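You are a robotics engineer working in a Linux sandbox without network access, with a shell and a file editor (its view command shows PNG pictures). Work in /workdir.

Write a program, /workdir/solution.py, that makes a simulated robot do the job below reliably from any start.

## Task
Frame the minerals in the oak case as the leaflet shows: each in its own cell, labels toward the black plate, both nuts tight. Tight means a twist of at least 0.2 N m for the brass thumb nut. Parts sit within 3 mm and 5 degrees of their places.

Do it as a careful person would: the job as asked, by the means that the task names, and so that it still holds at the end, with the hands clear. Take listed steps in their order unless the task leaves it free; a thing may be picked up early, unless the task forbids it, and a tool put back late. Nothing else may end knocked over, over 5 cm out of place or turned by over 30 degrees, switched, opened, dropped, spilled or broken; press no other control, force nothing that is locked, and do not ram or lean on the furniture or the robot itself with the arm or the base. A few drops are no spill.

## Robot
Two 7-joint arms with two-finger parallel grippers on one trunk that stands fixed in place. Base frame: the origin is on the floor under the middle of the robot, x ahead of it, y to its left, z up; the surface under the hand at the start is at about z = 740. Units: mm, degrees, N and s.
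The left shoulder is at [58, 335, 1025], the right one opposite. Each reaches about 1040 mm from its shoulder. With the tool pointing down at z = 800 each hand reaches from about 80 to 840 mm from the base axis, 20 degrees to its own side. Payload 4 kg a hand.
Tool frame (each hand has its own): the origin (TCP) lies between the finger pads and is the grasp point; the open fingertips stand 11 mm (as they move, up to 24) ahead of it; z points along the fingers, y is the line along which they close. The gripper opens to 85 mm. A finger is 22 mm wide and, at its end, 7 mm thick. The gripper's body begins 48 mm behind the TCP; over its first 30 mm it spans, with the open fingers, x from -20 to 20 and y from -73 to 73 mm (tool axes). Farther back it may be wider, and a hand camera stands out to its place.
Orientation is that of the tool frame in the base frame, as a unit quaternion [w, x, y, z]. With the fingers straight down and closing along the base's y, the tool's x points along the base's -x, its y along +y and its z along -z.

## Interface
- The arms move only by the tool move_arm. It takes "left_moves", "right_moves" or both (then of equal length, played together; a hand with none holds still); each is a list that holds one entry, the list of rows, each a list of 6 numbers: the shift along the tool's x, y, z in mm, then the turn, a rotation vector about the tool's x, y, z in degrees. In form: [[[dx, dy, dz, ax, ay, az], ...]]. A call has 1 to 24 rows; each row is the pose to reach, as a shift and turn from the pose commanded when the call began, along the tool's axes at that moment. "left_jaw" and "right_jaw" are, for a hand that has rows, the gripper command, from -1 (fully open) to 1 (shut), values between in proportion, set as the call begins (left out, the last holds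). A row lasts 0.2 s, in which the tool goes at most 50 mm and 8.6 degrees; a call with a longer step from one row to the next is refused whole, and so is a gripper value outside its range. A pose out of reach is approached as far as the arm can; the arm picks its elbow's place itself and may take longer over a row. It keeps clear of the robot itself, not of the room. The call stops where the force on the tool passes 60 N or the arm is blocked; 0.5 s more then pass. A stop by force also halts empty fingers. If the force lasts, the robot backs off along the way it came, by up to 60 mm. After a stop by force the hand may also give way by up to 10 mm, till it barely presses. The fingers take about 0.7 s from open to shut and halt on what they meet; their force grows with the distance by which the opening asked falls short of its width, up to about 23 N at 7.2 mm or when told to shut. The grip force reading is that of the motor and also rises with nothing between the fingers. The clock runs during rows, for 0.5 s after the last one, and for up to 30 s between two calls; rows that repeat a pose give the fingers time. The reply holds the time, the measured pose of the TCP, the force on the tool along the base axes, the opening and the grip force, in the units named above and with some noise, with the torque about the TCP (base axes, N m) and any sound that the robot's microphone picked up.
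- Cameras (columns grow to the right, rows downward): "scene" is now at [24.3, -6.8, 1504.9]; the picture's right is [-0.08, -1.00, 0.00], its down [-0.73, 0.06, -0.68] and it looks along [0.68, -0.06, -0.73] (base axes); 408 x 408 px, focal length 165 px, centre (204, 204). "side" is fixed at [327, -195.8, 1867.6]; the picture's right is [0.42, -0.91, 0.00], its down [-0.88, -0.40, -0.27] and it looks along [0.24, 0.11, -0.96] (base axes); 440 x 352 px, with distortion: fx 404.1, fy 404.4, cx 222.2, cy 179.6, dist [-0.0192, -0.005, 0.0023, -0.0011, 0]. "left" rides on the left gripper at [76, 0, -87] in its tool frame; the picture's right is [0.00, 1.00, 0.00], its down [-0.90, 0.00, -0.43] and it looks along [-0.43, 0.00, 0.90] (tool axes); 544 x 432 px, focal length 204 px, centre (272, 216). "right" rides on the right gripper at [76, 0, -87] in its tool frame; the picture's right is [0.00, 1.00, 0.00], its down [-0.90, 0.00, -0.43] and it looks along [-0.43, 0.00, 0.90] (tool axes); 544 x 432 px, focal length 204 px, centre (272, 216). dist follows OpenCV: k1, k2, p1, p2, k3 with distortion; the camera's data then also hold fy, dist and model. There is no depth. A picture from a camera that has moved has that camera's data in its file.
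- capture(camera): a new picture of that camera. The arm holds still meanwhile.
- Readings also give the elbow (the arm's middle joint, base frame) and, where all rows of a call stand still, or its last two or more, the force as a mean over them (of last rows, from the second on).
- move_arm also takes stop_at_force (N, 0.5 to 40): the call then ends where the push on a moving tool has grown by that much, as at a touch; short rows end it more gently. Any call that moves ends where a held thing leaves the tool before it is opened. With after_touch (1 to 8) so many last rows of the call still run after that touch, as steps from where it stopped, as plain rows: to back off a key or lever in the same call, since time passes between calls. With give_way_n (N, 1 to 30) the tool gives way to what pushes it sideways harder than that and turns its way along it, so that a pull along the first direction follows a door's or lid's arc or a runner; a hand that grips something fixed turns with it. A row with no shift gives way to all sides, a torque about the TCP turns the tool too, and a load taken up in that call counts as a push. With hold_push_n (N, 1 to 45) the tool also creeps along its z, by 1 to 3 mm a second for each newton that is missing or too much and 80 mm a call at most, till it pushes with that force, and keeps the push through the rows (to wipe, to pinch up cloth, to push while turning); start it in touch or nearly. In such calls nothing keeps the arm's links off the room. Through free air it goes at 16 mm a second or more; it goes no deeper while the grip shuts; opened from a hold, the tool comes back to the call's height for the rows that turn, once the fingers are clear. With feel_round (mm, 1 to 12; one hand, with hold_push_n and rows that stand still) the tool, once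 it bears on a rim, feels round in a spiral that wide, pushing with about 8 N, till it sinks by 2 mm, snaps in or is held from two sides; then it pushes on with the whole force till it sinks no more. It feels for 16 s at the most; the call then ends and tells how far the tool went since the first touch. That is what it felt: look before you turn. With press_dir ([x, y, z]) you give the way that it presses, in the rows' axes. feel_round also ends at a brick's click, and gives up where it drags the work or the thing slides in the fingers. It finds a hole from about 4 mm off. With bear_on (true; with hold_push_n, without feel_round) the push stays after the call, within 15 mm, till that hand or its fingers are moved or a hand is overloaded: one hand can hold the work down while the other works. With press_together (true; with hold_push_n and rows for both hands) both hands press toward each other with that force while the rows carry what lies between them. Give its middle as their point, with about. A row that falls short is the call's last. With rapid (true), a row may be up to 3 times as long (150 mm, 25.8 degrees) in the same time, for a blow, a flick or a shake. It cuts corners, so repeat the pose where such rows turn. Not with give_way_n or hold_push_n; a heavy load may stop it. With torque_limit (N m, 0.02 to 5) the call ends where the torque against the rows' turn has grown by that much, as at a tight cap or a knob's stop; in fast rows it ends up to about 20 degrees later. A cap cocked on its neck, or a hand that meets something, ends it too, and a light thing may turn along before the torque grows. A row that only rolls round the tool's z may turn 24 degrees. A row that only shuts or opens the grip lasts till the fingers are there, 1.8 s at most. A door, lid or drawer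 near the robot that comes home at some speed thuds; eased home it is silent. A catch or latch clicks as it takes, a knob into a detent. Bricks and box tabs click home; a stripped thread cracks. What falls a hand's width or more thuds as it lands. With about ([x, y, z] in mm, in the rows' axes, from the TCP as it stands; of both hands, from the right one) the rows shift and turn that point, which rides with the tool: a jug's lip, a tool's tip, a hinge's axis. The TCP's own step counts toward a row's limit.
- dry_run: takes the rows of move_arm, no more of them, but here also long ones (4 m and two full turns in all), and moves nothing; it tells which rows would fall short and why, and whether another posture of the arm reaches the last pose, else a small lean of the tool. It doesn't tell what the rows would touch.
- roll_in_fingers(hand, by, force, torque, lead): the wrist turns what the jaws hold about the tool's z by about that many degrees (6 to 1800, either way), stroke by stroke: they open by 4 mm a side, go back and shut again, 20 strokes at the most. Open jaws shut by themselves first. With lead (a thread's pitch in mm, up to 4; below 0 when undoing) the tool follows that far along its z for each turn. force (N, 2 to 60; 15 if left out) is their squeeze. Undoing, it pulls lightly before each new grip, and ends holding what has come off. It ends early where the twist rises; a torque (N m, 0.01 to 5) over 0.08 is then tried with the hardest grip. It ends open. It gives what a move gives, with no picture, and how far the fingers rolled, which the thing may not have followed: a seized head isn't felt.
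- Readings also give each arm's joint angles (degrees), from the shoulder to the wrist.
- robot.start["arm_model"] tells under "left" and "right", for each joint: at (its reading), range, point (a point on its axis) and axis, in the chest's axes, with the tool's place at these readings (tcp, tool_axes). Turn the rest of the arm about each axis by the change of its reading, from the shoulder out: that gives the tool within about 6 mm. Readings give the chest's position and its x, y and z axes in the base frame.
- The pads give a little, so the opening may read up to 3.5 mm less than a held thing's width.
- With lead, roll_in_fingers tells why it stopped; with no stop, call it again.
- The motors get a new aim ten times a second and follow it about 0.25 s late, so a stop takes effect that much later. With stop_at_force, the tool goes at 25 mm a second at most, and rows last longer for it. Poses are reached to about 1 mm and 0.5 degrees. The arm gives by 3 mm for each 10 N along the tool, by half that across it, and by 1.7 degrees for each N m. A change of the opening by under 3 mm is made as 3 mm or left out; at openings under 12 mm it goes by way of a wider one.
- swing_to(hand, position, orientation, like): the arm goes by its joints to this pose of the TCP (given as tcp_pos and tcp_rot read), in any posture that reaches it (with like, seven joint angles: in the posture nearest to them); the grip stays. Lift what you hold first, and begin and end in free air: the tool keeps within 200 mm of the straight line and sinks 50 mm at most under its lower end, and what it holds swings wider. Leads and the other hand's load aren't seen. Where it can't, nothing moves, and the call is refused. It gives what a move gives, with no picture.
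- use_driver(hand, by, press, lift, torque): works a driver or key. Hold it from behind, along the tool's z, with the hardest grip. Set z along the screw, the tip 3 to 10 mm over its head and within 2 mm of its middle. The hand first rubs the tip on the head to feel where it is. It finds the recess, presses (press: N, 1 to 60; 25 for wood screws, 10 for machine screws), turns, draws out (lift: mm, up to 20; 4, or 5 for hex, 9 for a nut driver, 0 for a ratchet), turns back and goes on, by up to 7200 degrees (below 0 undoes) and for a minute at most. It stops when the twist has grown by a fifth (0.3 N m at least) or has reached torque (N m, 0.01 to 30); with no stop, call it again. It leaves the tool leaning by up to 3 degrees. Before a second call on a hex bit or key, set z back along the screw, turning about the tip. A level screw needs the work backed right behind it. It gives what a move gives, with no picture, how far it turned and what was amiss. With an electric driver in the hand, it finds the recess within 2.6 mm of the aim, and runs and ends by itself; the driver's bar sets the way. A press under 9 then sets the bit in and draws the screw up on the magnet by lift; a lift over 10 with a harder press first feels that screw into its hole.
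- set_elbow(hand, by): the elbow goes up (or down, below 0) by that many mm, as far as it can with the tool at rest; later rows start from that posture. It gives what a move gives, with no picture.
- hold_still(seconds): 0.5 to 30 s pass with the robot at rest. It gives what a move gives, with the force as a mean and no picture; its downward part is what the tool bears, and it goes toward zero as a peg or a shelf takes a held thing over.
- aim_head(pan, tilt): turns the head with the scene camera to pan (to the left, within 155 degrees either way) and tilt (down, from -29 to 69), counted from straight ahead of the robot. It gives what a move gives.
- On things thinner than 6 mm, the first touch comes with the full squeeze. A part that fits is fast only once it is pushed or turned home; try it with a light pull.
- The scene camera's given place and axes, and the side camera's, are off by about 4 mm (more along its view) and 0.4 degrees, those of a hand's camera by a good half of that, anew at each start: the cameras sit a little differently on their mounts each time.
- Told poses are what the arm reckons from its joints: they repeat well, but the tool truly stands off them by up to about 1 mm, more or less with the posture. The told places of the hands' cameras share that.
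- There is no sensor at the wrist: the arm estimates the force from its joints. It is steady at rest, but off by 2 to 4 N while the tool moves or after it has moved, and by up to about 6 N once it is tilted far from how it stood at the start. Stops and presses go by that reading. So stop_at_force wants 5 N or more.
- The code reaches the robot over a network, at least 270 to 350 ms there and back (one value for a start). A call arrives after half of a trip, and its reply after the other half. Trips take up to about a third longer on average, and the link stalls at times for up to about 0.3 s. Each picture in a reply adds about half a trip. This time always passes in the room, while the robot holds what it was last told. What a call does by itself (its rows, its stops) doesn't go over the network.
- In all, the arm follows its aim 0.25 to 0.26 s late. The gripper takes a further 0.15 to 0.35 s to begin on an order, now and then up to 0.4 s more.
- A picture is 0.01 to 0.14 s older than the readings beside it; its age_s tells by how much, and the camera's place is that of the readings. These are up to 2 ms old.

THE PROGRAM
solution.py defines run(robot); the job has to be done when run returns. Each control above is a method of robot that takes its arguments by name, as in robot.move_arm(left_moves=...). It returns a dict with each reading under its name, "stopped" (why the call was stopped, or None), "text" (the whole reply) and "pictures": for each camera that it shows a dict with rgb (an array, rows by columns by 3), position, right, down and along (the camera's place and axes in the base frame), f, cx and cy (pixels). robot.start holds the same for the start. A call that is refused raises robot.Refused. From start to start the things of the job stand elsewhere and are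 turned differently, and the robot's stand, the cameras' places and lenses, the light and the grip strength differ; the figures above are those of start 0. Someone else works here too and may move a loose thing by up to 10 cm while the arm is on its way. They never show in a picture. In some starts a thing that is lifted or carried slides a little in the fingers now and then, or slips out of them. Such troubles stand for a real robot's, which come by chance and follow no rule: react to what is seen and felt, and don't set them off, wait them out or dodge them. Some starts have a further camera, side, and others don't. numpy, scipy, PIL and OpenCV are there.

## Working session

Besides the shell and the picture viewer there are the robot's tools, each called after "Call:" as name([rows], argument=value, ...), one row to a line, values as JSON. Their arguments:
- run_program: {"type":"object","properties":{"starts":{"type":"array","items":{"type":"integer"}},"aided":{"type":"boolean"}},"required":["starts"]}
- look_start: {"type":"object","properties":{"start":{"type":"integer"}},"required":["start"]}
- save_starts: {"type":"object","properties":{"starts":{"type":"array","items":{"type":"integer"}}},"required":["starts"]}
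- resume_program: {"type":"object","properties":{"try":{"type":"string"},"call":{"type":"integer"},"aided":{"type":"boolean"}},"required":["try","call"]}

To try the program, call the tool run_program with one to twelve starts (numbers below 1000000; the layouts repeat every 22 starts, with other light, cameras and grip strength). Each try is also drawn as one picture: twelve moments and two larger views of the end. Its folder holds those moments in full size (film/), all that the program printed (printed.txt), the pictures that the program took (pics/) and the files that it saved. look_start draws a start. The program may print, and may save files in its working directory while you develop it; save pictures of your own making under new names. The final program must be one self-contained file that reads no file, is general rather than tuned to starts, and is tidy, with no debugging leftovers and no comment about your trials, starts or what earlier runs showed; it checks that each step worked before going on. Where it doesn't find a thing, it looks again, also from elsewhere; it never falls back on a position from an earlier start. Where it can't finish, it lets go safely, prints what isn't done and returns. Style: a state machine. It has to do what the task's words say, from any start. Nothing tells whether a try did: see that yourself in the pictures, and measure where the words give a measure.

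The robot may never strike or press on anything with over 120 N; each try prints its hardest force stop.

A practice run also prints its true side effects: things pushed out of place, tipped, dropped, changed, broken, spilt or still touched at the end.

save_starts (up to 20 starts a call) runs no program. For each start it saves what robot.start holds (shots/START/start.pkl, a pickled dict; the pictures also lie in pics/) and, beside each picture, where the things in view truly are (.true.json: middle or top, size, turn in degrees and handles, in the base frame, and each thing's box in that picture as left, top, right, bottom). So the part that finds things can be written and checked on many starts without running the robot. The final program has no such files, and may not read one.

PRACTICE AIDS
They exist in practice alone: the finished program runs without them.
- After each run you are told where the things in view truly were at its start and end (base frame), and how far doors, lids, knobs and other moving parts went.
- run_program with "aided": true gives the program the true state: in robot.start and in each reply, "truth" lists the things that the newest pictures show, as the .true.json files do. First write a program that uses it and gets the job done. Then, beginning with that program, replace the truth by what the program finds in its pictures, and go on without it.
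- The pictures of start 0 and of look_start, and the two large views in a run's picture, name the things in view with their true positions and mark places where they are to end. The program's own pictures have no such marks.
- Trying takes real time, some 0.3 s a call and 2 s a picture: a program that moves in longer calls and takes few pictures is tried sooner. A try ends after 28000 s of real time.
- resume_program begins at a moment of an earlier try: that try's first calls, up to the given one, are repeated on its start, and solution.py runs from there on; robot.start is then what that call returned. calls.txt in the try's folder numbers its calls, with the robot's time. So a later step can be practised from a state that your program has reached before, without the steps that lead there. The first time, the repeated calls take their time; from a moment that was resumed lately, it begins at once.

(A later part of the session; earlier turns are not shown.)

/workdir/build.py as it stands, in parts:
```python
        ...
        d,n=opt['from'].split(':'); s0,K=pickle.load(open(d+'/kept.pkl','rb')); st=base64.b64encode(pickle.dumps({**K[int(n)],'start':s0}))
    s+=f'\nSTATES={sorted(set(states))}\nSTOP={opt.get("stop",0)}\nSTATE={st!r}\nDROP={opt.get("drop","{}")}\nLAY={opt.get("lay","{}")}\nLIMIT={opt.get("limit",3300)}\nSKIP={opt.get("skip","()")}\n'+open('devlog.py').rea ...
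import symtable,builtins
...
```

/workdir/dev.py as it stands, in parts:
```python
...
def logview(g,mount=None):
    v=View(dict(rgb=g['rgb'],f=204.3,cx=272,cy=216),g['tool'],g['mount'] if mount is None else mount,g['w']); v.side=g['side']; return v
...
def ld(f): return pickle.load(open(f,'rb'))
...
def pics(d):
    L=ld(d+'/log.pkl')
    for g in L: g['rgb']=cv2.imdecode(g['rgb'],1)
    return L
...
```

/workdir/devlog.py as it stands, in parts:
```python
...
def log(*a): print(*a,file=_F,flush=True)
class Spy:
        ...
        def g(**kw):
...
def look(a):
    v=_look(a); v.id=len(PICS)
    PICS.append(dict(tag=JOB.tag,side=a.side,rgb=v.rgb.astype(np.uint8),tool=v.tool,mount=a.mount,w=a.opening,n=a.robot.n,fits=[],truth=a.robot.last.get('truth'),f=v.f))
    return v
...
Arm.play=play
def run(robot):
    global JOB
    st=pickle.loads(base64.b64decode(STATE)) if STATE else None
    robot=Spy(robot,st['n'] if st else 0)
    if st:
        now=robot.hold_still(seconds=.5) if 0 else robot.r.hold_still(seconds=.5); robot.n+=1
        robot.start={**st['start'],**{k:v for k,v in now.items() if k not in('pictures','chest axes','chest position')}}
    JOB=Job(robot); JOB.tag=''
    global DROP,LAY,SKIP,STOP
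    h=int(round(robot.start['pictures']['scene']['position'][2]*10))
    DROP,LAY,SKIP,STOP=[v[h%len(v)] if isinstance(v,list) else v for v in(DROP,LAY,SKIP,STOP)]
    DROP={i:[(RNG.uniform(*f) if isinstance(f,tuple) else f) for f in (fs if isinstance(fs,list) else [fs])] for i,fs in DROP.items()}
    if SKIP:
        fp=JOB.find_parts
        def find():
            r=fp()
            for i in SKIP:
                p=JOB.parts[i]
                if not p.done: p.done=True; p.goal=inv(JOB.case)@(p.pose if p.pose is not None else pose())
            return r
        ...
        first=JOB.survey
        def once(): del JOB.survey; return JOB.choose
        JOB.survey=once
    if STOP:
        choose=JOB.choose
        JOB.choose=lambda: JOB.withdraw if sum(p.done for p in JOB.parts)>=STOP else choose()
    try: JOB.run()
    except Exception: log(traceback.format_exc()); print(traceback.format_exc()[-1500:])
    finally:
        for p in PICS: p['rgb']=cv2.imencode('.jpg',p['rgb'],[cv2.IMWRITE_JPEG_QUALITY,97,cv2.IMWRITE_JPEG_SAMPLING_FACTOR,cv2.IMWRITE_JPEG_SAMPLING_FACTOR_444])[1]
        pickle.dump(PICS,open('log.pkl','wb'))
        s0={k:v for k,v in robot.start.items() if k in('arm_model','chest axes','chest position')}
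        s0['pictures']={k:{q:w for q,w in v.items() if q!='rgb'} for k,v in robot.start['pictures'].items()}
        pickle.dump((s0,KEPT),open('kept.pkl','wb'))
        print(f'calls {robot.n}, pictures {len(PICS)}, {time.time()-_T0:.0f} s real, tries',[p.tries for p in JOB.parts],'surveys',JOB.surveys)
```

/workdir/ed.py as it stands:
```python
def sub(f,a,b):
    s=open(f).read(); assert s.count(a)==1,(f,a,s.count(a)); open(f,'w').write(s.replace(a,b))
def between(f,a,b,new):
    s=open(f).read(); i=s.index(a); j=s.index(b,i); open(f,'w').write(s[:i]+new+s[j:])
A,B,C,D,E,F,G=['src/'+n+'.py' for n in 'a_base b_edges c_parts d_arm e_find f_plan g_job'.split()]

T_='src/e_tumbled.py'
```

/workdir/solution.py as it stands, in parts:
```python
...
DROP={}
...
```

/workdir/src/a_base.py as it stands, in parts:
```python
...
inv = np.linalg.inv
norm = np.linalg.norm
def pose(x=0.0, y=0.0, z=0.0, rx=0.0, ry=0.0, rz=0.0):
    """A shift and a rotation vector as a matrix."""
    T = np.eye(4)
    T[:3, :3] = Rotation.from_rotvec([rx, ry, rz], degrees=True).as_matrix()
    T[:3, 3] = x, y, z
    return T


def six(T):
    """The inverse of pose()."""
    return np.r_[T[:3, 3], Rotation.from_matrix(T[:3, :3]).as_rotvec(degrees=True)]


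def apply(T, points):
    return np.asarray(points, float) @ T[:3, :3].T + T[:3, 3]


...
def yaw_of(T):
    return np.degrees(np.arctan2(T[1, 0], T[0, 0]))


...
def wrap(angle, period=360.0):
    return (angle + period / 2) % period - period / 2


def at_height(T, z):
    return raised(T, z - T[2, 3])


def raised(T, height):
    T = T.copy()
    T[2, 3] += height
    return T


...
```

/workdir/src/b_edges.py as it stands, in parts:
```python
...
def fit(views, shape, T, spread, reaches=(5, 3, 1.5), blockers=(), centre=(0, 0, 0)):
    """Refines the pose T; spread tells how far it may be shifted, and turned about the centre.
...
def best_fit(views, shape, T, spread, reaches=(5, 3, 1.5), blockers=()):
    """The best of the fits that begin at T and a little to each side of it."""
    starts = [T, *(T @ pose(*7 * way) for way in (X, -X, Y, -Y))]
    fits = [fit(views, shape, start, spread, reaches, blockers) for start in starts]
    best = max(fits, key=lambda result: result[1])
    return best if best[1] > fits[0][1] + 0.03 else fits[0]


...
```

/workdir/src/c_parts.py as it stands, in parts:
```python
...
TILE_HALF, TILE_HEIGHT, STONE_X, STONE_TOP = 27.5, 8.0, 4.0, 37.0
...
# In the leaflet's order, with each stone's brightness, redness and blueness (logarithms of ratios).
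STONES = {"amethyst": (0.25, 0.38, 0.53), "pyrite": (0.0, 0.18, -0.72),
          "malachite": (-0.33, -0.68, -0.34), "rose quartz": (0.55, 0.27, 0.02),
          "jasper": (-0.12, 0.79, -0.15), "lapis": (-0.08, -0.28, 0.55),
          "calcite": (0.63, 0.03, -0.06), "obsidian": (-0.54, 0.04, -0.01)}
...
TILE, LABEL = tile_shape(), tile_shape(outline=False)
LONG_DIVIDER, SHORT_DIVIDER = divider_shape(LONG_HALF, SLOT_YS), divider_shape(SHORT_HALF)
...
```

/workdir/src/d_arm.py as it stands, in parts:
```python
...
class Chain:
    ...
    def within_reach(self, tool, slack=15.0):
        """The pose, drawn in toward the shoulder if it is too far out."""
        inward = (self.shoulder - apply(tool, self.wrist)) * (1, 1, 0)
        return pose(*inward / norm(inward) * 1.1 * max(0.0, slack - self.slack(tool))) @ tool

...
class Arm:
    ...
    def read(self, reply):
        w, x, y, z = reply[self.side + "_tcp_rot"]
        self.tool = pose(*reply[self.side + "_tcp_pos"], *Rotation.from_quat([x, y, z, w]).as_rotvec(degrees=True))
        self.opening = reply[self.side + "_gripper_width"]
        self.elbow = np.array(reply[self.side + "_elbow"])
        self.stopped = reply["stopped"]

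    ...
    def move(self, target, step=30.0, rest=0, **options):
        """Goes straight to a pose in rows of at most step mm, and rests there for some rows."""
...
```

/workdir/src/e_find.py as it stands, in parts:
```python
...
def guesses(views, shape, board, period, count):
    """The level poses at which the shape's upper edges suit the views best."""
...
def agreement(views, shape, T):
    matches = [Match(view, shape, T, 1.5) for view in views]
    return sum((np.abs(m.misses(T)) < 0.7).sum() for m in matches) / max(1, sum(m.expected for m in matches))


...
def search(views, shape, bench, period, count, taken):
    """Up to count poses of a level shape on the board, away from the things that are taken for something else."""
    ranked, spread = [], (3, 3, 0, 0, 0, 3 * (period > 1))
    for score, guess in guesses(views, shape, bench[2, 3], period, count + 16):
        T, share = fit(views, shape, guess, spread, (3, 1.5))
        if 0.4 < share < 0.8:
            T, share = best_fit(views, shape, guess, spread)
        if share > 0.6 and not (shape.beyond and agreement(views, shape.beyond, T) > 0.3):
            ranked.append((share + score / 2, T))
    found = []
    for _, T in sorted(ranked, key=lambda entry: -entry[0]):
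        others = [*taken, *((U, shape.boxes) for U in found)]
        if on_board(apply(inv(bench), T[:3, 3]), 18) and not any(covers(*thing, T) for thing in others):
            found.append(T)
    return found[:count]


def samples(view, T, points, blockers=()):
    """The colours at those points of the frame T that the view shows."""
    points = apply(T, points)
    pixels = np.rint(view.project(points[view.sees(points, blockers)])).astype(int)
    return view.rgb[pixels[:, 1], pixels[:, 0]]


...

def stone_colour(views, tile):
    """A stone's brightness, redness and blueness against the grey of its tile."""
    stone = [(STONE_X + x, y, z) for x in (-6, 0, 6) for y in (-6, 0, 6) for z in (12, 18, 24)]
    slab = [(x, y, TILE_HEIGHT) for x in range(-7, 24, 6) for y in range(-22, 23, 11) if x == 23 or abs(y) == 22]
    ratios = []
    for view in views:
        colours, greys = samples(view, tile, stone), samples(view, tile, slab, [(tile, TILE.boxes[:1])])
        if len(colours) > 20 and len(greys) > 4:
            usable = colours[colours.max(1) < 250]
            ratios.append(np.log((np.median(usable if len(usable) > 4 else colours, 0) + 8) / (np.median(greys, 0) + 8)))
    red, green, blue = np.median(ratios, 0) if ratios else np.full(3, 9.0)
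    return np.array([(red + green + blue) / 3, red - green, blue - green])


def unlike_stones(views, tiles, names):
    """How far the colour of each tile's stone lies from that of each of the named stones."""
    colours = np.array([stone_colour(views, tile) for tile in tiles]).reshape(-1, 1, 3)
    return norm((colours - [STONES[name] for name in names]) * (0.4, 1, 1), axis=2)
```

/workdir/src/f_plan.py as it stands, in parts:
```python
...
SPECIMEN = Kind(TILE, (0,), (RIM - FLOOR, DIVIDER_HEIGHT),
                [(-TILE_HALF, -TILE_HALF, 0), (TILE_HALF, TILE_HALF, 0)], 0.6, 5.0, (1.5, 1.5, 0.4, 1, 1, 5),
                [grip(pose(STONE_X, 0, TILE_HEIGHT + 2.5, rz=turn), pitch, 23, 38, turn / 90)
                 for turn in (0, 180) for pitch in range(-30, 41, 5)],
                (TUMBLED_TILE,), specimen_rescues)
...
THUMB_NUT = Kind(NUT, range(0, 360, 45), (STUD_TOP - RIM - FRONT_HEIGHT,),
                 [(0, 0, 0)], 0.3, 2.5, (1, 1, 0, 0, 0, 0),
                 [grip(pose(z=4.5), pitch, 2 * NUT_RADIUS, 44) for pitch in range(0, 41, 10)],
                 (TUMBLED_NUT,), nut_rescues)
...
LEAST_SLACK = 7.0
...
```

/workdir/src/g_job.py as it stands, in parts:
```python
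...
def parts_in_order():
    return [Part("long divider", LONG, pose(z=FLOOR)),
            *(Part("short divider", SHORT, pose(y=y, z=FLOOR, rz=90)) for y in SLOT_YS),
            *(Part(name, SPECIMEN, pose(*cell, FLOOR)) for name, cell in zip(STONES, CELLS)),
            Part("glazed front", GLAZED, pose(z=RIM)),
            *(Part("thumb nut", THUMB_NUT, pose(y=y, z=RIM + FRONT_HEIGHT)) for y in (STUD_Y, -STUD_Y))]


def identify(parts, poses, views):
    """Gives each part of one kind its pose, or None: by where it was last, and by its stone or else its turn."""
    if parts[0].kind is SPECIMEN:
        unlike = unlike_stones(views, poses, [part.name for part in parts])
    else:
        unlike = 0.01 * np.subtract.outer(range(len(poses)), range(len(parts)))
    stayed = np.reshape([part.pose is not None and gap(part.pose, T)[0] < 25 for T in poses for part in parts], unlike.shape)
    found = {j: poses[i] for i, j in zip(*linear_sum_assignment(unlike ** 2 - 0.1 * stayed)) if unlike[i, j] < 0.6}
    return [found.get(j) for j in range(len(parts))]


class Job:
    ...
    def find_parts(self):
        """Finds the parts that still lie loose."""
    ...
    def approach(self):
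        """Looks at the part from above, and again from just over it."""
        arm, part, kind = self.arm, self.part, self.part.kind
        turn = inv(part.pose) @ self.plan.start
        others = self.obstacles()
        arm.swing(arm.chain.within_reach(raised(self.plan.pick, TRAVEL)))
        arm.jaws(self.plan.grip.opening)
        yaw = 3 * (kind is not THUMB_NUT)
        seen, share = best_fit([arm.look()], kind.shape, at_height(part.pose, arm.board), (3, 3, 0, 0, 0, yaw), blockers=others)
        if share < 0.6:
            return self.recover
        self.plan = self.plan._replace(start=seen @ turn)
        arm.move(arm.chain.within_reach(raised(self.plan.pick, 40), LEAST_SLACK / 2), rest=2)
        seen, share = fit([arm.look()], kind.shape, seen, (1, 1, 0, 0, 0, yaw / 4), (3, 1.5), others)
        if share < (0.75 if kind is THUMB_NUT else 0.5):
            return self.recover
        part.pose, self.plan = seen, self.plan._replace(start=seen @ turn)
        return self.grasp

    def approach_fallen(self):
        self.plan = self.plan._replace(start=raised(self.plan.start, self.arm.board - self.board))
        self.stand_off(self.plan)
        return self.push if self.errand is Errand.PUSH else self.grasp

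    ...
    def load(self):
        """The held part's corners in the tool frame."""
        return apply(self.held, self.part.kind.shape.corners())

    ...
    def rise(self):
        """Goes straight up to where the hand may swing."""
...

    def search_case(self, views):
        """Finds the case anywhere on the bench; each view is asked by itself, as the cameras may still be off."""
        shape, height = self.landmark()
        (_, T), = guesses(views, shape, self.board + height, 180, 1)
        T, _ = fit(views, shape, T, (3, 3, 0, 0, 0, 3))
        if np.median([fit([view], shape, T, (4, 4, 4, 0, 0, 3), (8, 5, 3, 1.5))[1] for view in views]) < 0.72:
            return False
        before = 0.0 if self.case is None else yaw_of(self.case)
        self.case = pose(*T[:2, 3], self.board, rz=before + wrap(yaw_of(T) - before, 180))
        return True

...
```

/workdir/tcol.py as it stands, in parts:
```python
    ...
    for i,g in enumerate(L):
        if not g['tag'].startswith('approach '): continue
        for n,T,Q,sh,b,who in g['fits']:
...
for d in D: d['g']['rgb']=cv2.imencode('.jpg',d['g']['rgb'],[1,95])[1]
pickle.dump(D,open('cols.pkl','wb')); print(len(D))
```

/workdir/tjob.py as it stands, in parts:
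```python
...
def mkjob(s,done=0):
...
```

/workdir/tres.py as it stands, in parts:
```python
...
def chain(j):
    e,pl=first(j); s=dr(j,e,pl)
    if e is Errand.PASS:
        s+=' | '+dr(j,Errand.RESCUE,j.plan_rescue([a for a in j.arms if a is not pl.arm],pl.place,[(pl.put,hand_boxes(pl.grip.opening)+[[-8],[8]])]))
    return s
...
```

```bash
cd /workdir && cat > t2.py <<'E'
from ed import *
between(C,'STONES = {','CELLS =','''STONES = {"amethyst": (0.22, 0.41, 0.53), "pyrite": (-0.08, 0.2, -0.8),
          "malachite": (-0.3, -0.7, -0.39), "rose quartz": (0.6, 0.28, 0.01),
          "jasper": (-0.16, 0.87, -0.17), "lapis": (-0.12, -0.27, 0.56),
          "calcite": (0.63, 0.06, -0.09), "obsidian": (-0.54, 0.06, -0.03)}
''')
sub(E,'''def stone_colour(views, tile):''','''def label_turn(views, tile):
    """By how much a tile's pose has to be turned for its label to lie on the brightest side."""
    label = [(x, y, TILE_HEIGHT) for x in (-24, -20, -16) for y in range(-22, 23, 4)]
    stone = (tile, [((-14, -14, 0), (14, 14, STONE_TOP))])

    def brightness(turn):
        colours = np.concatenate([samples(view, tile @ pose(rz=turn), label, [stone]) for view in views])
        return colours.min(1).sum() / (len(colours) + 1)

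    return max((0, 90, 180, 270), key=brightness)


def stone_colour(views, tile):''')
sub(E,'''        T, share = fit(views, shape, guess, spread, (3, 1.5))
''','''        if shape is TILE:
            guess = guess @ pose(rz=label_turn(views, guess))
        T, share = fit(views, shape, guess, spread, (3, 1.5))
''')
sub(G,'''    found = {j: poses[i] for i, j in zip(*linear_sum_assignment(unlike ** 2 - 0.1 * stayed)) if unlike[i, j] < 0.6}
''','''    cost = np.minimum(unlike, 0.6) ** 2 - 0.1 * stayed
    found = {j: poses[i] for i, j in zip(*linear_sum_assignment(cost)) if cost[i, j] < 0.35}
''')
between(G,'''        seen, share = best_fit([arm.look()]''','''    def approach_fallen''','''        far = arm.look()
        seen, share = best_fit([far], kind.shape, at_height(part.pose, arm.board), (3, 3, 0, 0, 0, yaw), blockers=others)
        if share < 0.6:
            return self.recover
        self.plan = self.plan._replace(start=seen @ turn)
        arm.move(arm.chain.within_reach(raised(self.plan.pick, 40), LEAST_SLACK / 2), rest=2)
        near = arm.look()
        seen, share = fit([near], kind.shape, seen, (1, 1, 0, 0, 0, yaw / 4), (3, 1.5), others)
        if share < (0.75 if kind is THUMB_NUT else 0.5):
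            return self.recover
        if kind is SPECIMEN and not self.recognise([far, near], seen):
            self.rise()
            return self.choose
        part.pose, self.plan = seen, self.plan._replace(start=seen @ turn)
        return self.grasp

''')
sub(G,'''    def search_case(self, views):''','''    def recognise(self, views, tile):
        """Puts right which specimen a tile is and where its label lies. Tells whether both were as thought."""
        loose = [part for part in self.parts if part.kind is SPECIMEN and not part.done]
        turn = label_turn(views, tile)
        tile = tile @ pose(rz=turn)
        owner = loose[unlike_stones(views, [tile], [part.name for part in loose]).argmin()]
        self.part.pose, self.part.seen = owner.pose, owner.seen
        owner.pose, owner.seen = tile, True
        return owner is self.part and turn == 0

    def search_case(self, views):''')
E
python t2.py; cat > t.py <<'E'
from dev import *
D=ld('cols.pkl')
for d in D: d['g']['rgb']=cv2.imdecode(d['g']['rgb'],1); d['v']=logview(d['g'])
src=open('src/e_find.py').read(); s=src[src.index('def label_turn'):src.index('def stone_colour')].replace('label_turn','lt').replace('max((0, 90, 180, 270), key=brightness)','[brightness(k) for k in(0,90,180,270)]'); exec(s)
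R=[];M=[]
for a,b in zip(D,D[1:]):
    if a['who']=='best' and b['who']=='approach':
        V=[a['v'],b['v']]; r=lt(V,b['Q']); R.append(r[0]/max(r[1:])); u=unlike_stones(V,[b['Q']],list(STONES))[0]; k=list(STONES).index(b['name']); M.append(np.delete(u,k).min()-u[k])
print(len(R),np.sort(R)[:8],np.median(R),np.sort(M)[:8])
E
python t.py; cat tjob.py | head -30
```

```text
205 [1.29 1.33 1.34 1.34 1.35 1.38 1.41 1.41] 1.7242439 [0.12 0.16 0.17 0.17 0.17 0.18 0.19 0.19]
"""offline Job from truth"""
exec(open('dev.py').read())
for _f in ('f_plan.py','g_job.py'): exec(compile(open('src/'+_f).read(),_f,'exec'))
from truth import truth
import sys,time,types,re
def mkjob(s,done=0):
    T=truth(s); j=Job(types.SimpleNamespace(start=ld(f'shots/{s}/start.pkl')))
    get=lambda n:[pose(t['centre'][0],t['centre'][1],749,rz=t['yaw']+90) for t in T if t['name'].startswith(n)]
    j.case=j.bench=get('oak spec')[0]
    P=get('long')+sorted(get('short'),key=lambda P:P[1,3])+[get(n.split()[0])[0] for n in STONES]+get('glazed')+sorted(get('brass'),key=lambda P:P[0,3])
    for i,(p,Q) in enumerate(zip(j.parts,P)): p.pose,p.seen,p.done=Q,True,i<done
    j.surroundings=[(j.bench,LEAFLET)]+[(j.bench,[b]) for b in BESIDE_BOARD]; j.stands=[(p.pose,[b]) for p in j.parts[:4] for b in FEET[p.kind.shape]]
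    for a in j.arms: a.board=749
    return j
def d(j,pl):
    C=j.case; H=pl.grip.hand; tipp=apply(H,(0,0,fingertip(pl.grip.width)))
    pitch=np.degrees(np.arcsin(H[2,0])); turn=yaw_of(pl.place@H)-yaw_of(C)
    sl=min(pl.arm.chain.slack(pl.pick),pl.arm.chain.slack(raised(pl.put,60)))
    return f"{pl.arm.side[0].upper()}{turn:.0f}/{pitch:.0f}"+(f"y{tipp[1]:.0f}" if abs(tipp[1])>1 else '')+(f't{abs(np.degrees(pl.grip.tilt[0,2])):.0f}' if abs(pl.grip.tilt[0,2])>.01 else '')+(f"s{sl:.0f}" if sl<30 else '')
def first(j): return next((o for o in j.errands() if o[1]),(None,None))
if __name__=='__main__':
  for s in (eval(sys.argv[1]) if sys.argv[1:] else range(22)):
    j=mkjob(s); out=[]; t0=time.time()
    for p in j.parts:
        j.part=p
        for k in range(3):
            e,pl=first(j)
            if pl is None: out.append('NONE'); break
            if e is Errand.FIT: out.append(d(j,pl)); break
            out.append(f'[{e.name} {d(j,pl)} {apply(inv(j.case),pl.place[:3,3])[:2].round().astype(int)}]'); p.pose=pl.place
```

```bash
cd /workdir && cat > tsur.py <<'E'
from tjob import *
for run in sys.argv[1:]:
    L=pics('runs/'+run); mounts={g['side']:g['mount'] for g in L}; S=[g for g in L if g['tag'].startswith('survey')]
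    s0,K=ld(f'runs/{run}/kept.pkl')
    if not K: continue
    for k in range(len(S)//8):
        G8=S[8*k:8*k+8]; st=K[min(n for n in K if n>=G8[-1]['n'])]; j=mkjob(0); j.case,j.board,j.bench=st['case'],st['board'],st['area']; j.surroundings=st['feet'][0]
        for p,(P,dn,sn) in zip(j.parts,st['parts']): p.pose,p.done,p.seen=None,dn,False
        j.views=[(None,logview(g,mounts[g['side']])) for g in G8]; j.find_parts(); T=[t for g in G8 for t in g['truth']]; out=[]
        for p in j.parts:
            if p.done: continue
            if not p.seen: out.append('MISS '+p.name); continue
            t=min([t for t in T if p.name.split()[-1][:4] in t['name'] and p.name[:4] in t['name']],key=lambda t:norm(t['centre']-p.pose[:3,3]))
            e=norm((t['centre']-p.pose[:3,3])[:2]); dy=wrap(t['yaw']+90-yaw_of(p.pose),360 if p.kind is SPECIMEN else 180)*(p.kind is not THUMB_NUT)
            if e>3 or abs(dy)>3: out.append(f'{p.name} e{e:.0f} yaw {dy:.0f}')
        print(run,k,out,flush=True)
E
export OMP_NUM_THREADS=1; R=($(ls runs | grep -E "^04[12]")); (python tsur.py ${R[@]:0:8} > /tmp/a.txt 2>&1 & python tsur.py ${R[@]:8} > /tmp/b.txt 2>&1; wait); cat /tmp/a.txt /tmp/b.txt | grep -v '\[\]'; cat /tmp/a.txt /tmp/b.txt | wc -l
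```

```text
042_start16 0 ['amethyst e1 yaw 90']
042_start17 1 ['MISS short divider']
042_start19 0 ['MISS short divider']
042_start2 2 ['MISS rose quartz']
042_start9 0 ['MISS short divider']
34
```

```bash
cd /workdir && cat > t.py <<'E'
from tjob import *
for run in ('042_start19','042_start9'):
    L=pics('runs/'+run); mounts={g['side']:g['mount'] for g in L}; V=[logview(g,mounts[g['side']]) for g in L[:8]]; s0,K=ld(f'runs/{run}/kept.pkl'); st=K[min(K)]
    print(run,{tuple(np.round(t['centre'][:2])) for g in L[:8] for t in g['truth'] if 'short' in t['name']})
    for sc,T in guesses(V,SHORT_DIVIDER,st['board'],180,30):
        Q,sh=best_fit(V,SHORT_DIVIDER,T,(3,3,0,0,0,3)); print(f'{sc:.2f}',apply(inv(st['area']),Q[:3,3])[:2].round(),f'{sh:.2f} {agreement(V,SHORT_DIVIDER.beyond,Q):.2f}',end=' | ')
    print()
run='042_start16'; L=pics('runs/'+run); mounts={g['side']:g['mount'] for g in L}; V=[logview(g,mounts[g['side']]) for g in L[:8]]
for sc,T in guesses(V,TILE,748.5,360,12): print(f'{sc:.2f}',six(T)[[0,1,5]].round(),label_turn(V,T),[round(fit(V,TILE,T@pose(rz=k),(3,3,0,0,0,3),(3,1.5))[1],2) for k in(0,90,180,270)])
E
python t.py | sed 's/np.float64//g'
```

```text
042_start19 {((759.0), (-300.0)), ((758.0), (20.0)), ((759.0), (-140.0))}
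0.96 [ 181. -160.] 0.91 0.27 | 0.93 [180.   0.] 0.78 0.31 | 0.86 [180. 160.] 0.80 0.20 | 0.85 [125. -65.] 0.84 0.48 | 0.83 [125.  63.] 0.77 0.45 | 0.82 [ 220. -133.] 0.48 0.14 | 0.81 [ 181. -141.] 0.80 0.79 | 0.79 [125.  43.] 0.73 0.79 | 0.78 [125.  -5.] 0.78 0.80 | 0.77 [180. -24.] 0.69 0.75 | 0.77 [ 181. -184.] 0.76 0.53 | 0.77 [180.  14.] 0.67 0.59 | 0.77 [-121. -381.] 0.96 0.54 | 0.77 [125. -35.] 0.79 0.87 | 0.76 [125.  18.] 0.76 0.84 | 0.74 [ 181. -102.] 0.77 0.89 | 0.73 [-121. -337.] 0.65 0.49 | 0.73 [181. -67.] 0.74 0.82 | 0.72 [181. -45.] 0.69 0.81 | 0.72 [180. 139.] 0.70 0.72 | 0.72 [-71.  15.] 0.66 0.73 | 0.71 [-71.   0.] 0.65 0.70 | 0.71 [-120. -450.] 0.98 0.67 | 0.71 [ 220. -120.] 0.46 0.26 | 0.70 [-120. -421.] 0.95 1.00 | 0.70 [180.  46.] 0.60 0.80 | 0.70 [-71.  45.] 0.63 0.59 | 0.70 [-120. -396.] 0.96 0.69 | 0.69 [125. -86.] 0.73 0.48 | 0.69 [-71. -29.] 0.65 0.62 | 
042_start9 {((781.0), (-213.0)), ((790.0), (107.0)), ((786.0), (-53.0))}
0.91 [180. 160.] 0.86 0.14 | 0.89 [ 180. -160.] 0.93 0.31 | 0.82 [180.  -0.] 0.82 0.28 | 0.80 [125. -26.] 0.77 0.82 | 0.80 [125.  37.] 0.80 0.86 | 0.79 [125.  62.] 0.81 0.49 | 0.77 [-121. -397.] 0.74 0.58 | 0.77 [125. -67.] 0.79 0.57 | 0.75 [-121. -447.] 0.79 0.64 | 0.75 [-121. -419.] 0.79 0.74 | 0.75 [ 180. -173.] 0.83 0.44 | 0.74 [125. -47.] 0.77 0.83 | 0.74 [ 180. -143.] 0.81 0.58 | 0.73 [125.  18.] 0.80 0.78 | 0.72 [180.  28.] 0.72 0.79 | 0.72 [ 180. -116.] 0.72 0.88 | 0.72 [180. 148.] 0.78 0.46 | 0.71 [ -36. -657.] 0.95 0.91 | 0.71 [180. 106.] 0.70 0.84 | 0.70 [180. -28.] 0.71 0.85 | 0.69 [ -57. -655.] 0.96 1.00 | 0.68 [180.  83.] 0.68 0.85 | 0.67 [  -3. -660.] 0.93 1.00 | 0.67 [180. -45.] 0.66 0.91 | 0.67 [ -89. -667.] 0.98 0.84 | 0.66 [-121. -355.] 0.61 0.68 | 0.65 [180. -96.] 0.70 0.88 | 0.65 [125.  86.] 0.68 0.53 |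 0.64 [180. 188.] 0.68 0.47 | 0.63 [  26. -663.] 0.93 0.94 | 
0.57 [726. 148.  -9.] 0 [(0.93), (0.7), (0.7), (0.73)]
0.57 [658. 252.  -9.] 0 [(0.88), (0.66), (0.65), (0.7)]
0.56 [744. 234.  -9.] 0 [(0.93), (0.66), (0.72), (0.76)]
0.54 [554. 182. -14.] 0 [(0.89), (0.66), (0.67), (0.73)]
0.54 [572. 268. -18.] 0 [(0.88), (0.68), (0.6), (0.7)]
0.52 [676. 336.  -9.] 0 [(0.88), (0.61), (0.62), (0.69)]
0.52 [640. 164. -14.] 0 [(0.86), (0.61), (0.63), (0.7)]
0.51 [590. 354.  -5.] 0 [(0.88), (0.65), (0.61), (0.68)]
0.40 [496.  78.  -9.] 270 [(0.32), (0.32), (0.3), (0.33)]
0.38 [ 452. -330. -106.] 270 [(0.34), (0.29), (0.28), (0.29)]
0.38 [488.  40. -14.] 0 [(0.32), (0.34), (0.31), (0.35)]
0.37 [ 460. -100.   -9.] 90 [(0.31), (0.34), (0.29), (0.33)]
```

```bash
cd /workdir && cat > t.py <<'E'
from tjob import *
src=open('src/e_find.py').read(); s=src[src.index('def label_turn'):src.index('def stone_colour')].replace('label_turn','lt').replace('max((0, 90, 180, 270), key=brightness)','np.array([brightness(k) for k in(0,90,180,270)])'); exec(s)
run='042_start16'; L=pics('runs/'+run); mounts={g['side']:g['mount'] for g in L}; V=[logview(g,mounts[g['side']]) for g in L[:8]];s0,K=ld(f'runs/{run}/kept.pkl'); st=K[min(K)]; print(st['board'])
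for sc,T in guesses(V,TILE,st['board'],360,24):
    if norm(T[:2,3]-(677,337))<60: print(f'{sc:.2f}',six(T)[[0,1,5]].round(),lt(V,T),[round(fit(V,TILE,T@pose(rz=k),(3,3,0,0,0,3),(3,1.5))[1],2) for k in(0,90,180,270)],six(best_fit(V,TILE,T@pose(rz=label_turn(V,T)),(3,3,0,0,0,3))[0]))
print([(t['name'],t['yaw']) for g in L[:8] for t in g['truth'] if 'ameth' in t['name']])
for T in search(V,TILE,st['area'],360,8,[]): print(six(T))
E
python t.py | sed 's/np.float64//g'
```

```text
748.8426264895563
0.53 [674. 336.  -9.] [127.35  92.47  72.46 131.81] [(0.9), (0.61), (0.64), (0.71)] [676.46 336.78 748.84  -0.    -0.   -98.03]
0.37 [692. 346. 175.] [94.41 90.18 67.89 74.24] [(0.22), (0.28), (0.29), (0.19)] [689.87 334.83 748.84   0.     0.   171.42]
[('amethyst specimen', -98.0), ('amethyst specimen', -98.0), ('amethyst specimen', -98.0), ('amethyst specimen', -98.0), ('amethyst specimen', -98.0), ('amethyst specimen', -98.0), ('amethyst specimen', -98.0), ('amethyst specimen', -98.0)]
[728.21 146.81 748.84   0.     0.    -7.28]
[745.66 233.35 748.84   0.     0.    -9.34]
[659.23 250.68 748.84   0.     0.   -10.29]
[555.62 181.72 748.84   0.     0.   -15.17]
[572.97 268.12 748.84   0.     0.   -16.23]
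[590.2  354.19 748.84   0.     0.    -6.36]
[641.91 164.28 748.84   0.     0.   -13.25]
[676.46 336.78 748.84  -0.    -0.   -98.03]
```

```bash
cd /workdir && cat > t2.py <<'E'
from ed import *
between(E,'''        if shape is TILE:
''','''    found = []
''','''        T, share = fit(views, shape, guess, spread, (3, 1.5))
        if shape is TILE:
            T = T @ pose(rz=label_turn(views, T))
        if 0.4 < share < 0.8:
            T, share = best_fit(views, shape, T, spread)
        runs_on = agreement(views, shape.beyond, T) if shape.beyond else 0.0
        if share > 0.6 and runs_on < 0.42:
            ranked.append((share + score / 2 - runs_on, T))
''')
sub(E,"for x in (-24, -20, -16) for y in range(-22, 23, 4)]","for x in (-22, -19, -16) for y in range(-20, 21, 4)]")
E
python t2.py; export OMP_NUM_THREADS=1; R=($(ls runs | grep -E "^0(4[012]|39)")); (python tsur.py ${R[@]:0:8} > /tmp/a.txt 2>&1 & python tsur.py ${R[@]:8} > /tmp/b.txt 2>&1; wait); cat /tmp/a.txt /tmp/b.txt | grep -v '\[\]'; cat /tmp/a.txt /tmp/b.txt | wc -l
```

```text
Still running in the background as job /tmp/bash_jobs.1000/b4bbdbc488ed (pid 6286).
```

```bash
cd /workdir && ls runs/042_start2/film | head -30; ls runs/042_start2/pics | head -5; tail -3 runs/042_start2/calls.txt | cut -c1-200; du -sh runs; df -h . | tail -1; python - <<'E'
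import pickle
L=pickle.load(open('/workdir/runs/042_start2/log.pkl','rb'))
for t in L[-1]['truth']:
    if 'nut' in t['name'] or 'case' in t['name'] or 'lapis' in t['name']: print(t)
E
```

```text
00_0s.png
01_50s.png
02_98s.png
03_186s.png
04_260s.png
05_373s.png
06_519s.png
07_764s.png
08_1079s.png
09_1263s.png
10_1588s.png
11_1900s.png
000_left.json
000_left.png
000_right.json
000_right.png
000_scene.json
583 1894.3 s move_arm
584 1895.9 s move_arm
585 1900.2 s swing_to
2.7G	runs
/dev/vda        252G  4.2G   77G   6% /
{'name': 'oak specimen case', 'centre': [641.0, 111.0, 784.0], 'size': [296.0, 148.0, 71.0], 'yaw': -81.0, 'tilt': 0, 'foot_top_z': [749.0, 820.0]}
{'name': 'lapis specimen', 'centre': [606.0, 137.0, 772.0], 'size': [55.0, 55.0, 35.0], 'yaw': -81.0, 'tilt': 0, 'foot_top_z': [755.0, 790.0]}
{'name': 'brass thumb nut', 'centre': [620.0, 246.0, 816.0], 'size': [26.0, 25.0, 15.0], 'yaw': -83.0, 'tilt': 0, 'foot_top_z': [809.0, 824.0]}
{'name': 'brass thumb nut', 'centre': [662.0, -22.0, 831.0], 'size': [26.0, 25.0, 15.0], 'yaw': -72.0, 'tilt': 0, 'foot_top_z': [824.0, 839.0]}
```

```bash
cd /workdir && cat /tmp/bash_jobs.1000/b4bbdbc488ed/stdout; cat > t2.py <<'E'
from ed import *
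sub('devlog.py',"    DROP={i:[(RNG","    if isinstance(DROP,int): DROP={int(i):[-RNG.uniform(.3,1) if RNG.random()<.2 else RNG.uniform(.1,1)] for i in RNG.choice(15,DROP,replace=False,p=np.array([1.5]+[1]*11+[1.5,1.5,1.5])/17)}\n    DROP={i:[(RNG")
sub('devlog.py',"    finally:\n","""    finally:
        try: verdict(robot)
        except Exception as e: print('no verdict',repr(e)[:80])
""")
sub('devlog.py',"def run(robot):","""def verdict(robot):
    T=robot.r.capture(camera='scene').get('truth')
    if not T: return
    c=next(t for t in T if 'case' in t['name']); C=pose(*c['centre'][:2],749,rz=c['yaw']+90); bad=[]
    for p in parts_in_order():
        G_=C@p.goal; U=[t for t in T if p.name.split()[-1][:4] in t['name'] and p.name[:4] in t['name']]
        if not U: bad.append(p.name+' unseen'); continue
        t=min(U,key=lambda t:norm(t['centre']-G_[:3,3])); e=norm(np.r_[t['centre'][:2],t['foot_top_z'][0]]-G_[:3,3]); y=wrap(t['yaw']+90-yaw_of(G_),360 if p.kind is SPECIMEN else 180)*(p.kind is not THUMB_NUT)
        if e>2.9 or abs(y)>4 or t['tilt']>4: bad.append(f'{p.name} {e:.0f}mm {y:.0f}deg')
    s='VERDICT '+('OK' if not bad else 'BAD '+', '.join(bad[:4])); print(s); log(s)
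def run(robot):""")
E
python t2.py; python build.py limit=9000 drop=4
```

```text
Traceback (most recent call last):
  File "/workdir/tsur.py", line 9, in <module>
  File "g_job.py", line 140, in find_parts
  File "e_find.py", line 80, in search
  File "e_find.py", line 80, in <genexpr>
TypeError: covers() takes 3 positional arguments but 5 were given
042_start17 1 ['MISS short divider']
042_start2 1 ['malachite e0 yaw -180']
042_start2 2 ['MISS rose quartz']
36
undefined set() {'start', 'tag'} unused set() set()
2129 lines
```

```bash
cd /workdir && cat > t2.py <<'E'
from ed import *
between(E,'''        if shape is TILE:
''','''        runs_on =''','''        if 0.4 < share < 0.8:
            turns = (0, 90, 180, 270) if shape is TILE else (0,)
            T, share = max((best_fit(views, shape, guess @ pose(rz=turn), spread) for turn in turns), key=lambda result: result[1])
''')
E
python t2.py; export OMP_NUM_THREADS=1; (python tsur.py 042_start2 > /tmp/a.txt 2>&1 & python tsur.py 042_start16 042_start9 >/tmp/b.txt 2>&1; wait); cat /tmp/a.txt /tmp/b.txt;  python build.py limit=9000 drop=4
```

```text
042_start2 0 []
042_start2 1 []
042_start2 2 ['MISS rose quartz']
042_start2 3 []
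042_start16 0 []
042_start9 0 []
042_start9 1 []
undefined set() {'start', 'tag'} unused set() set()
2128 lines
```

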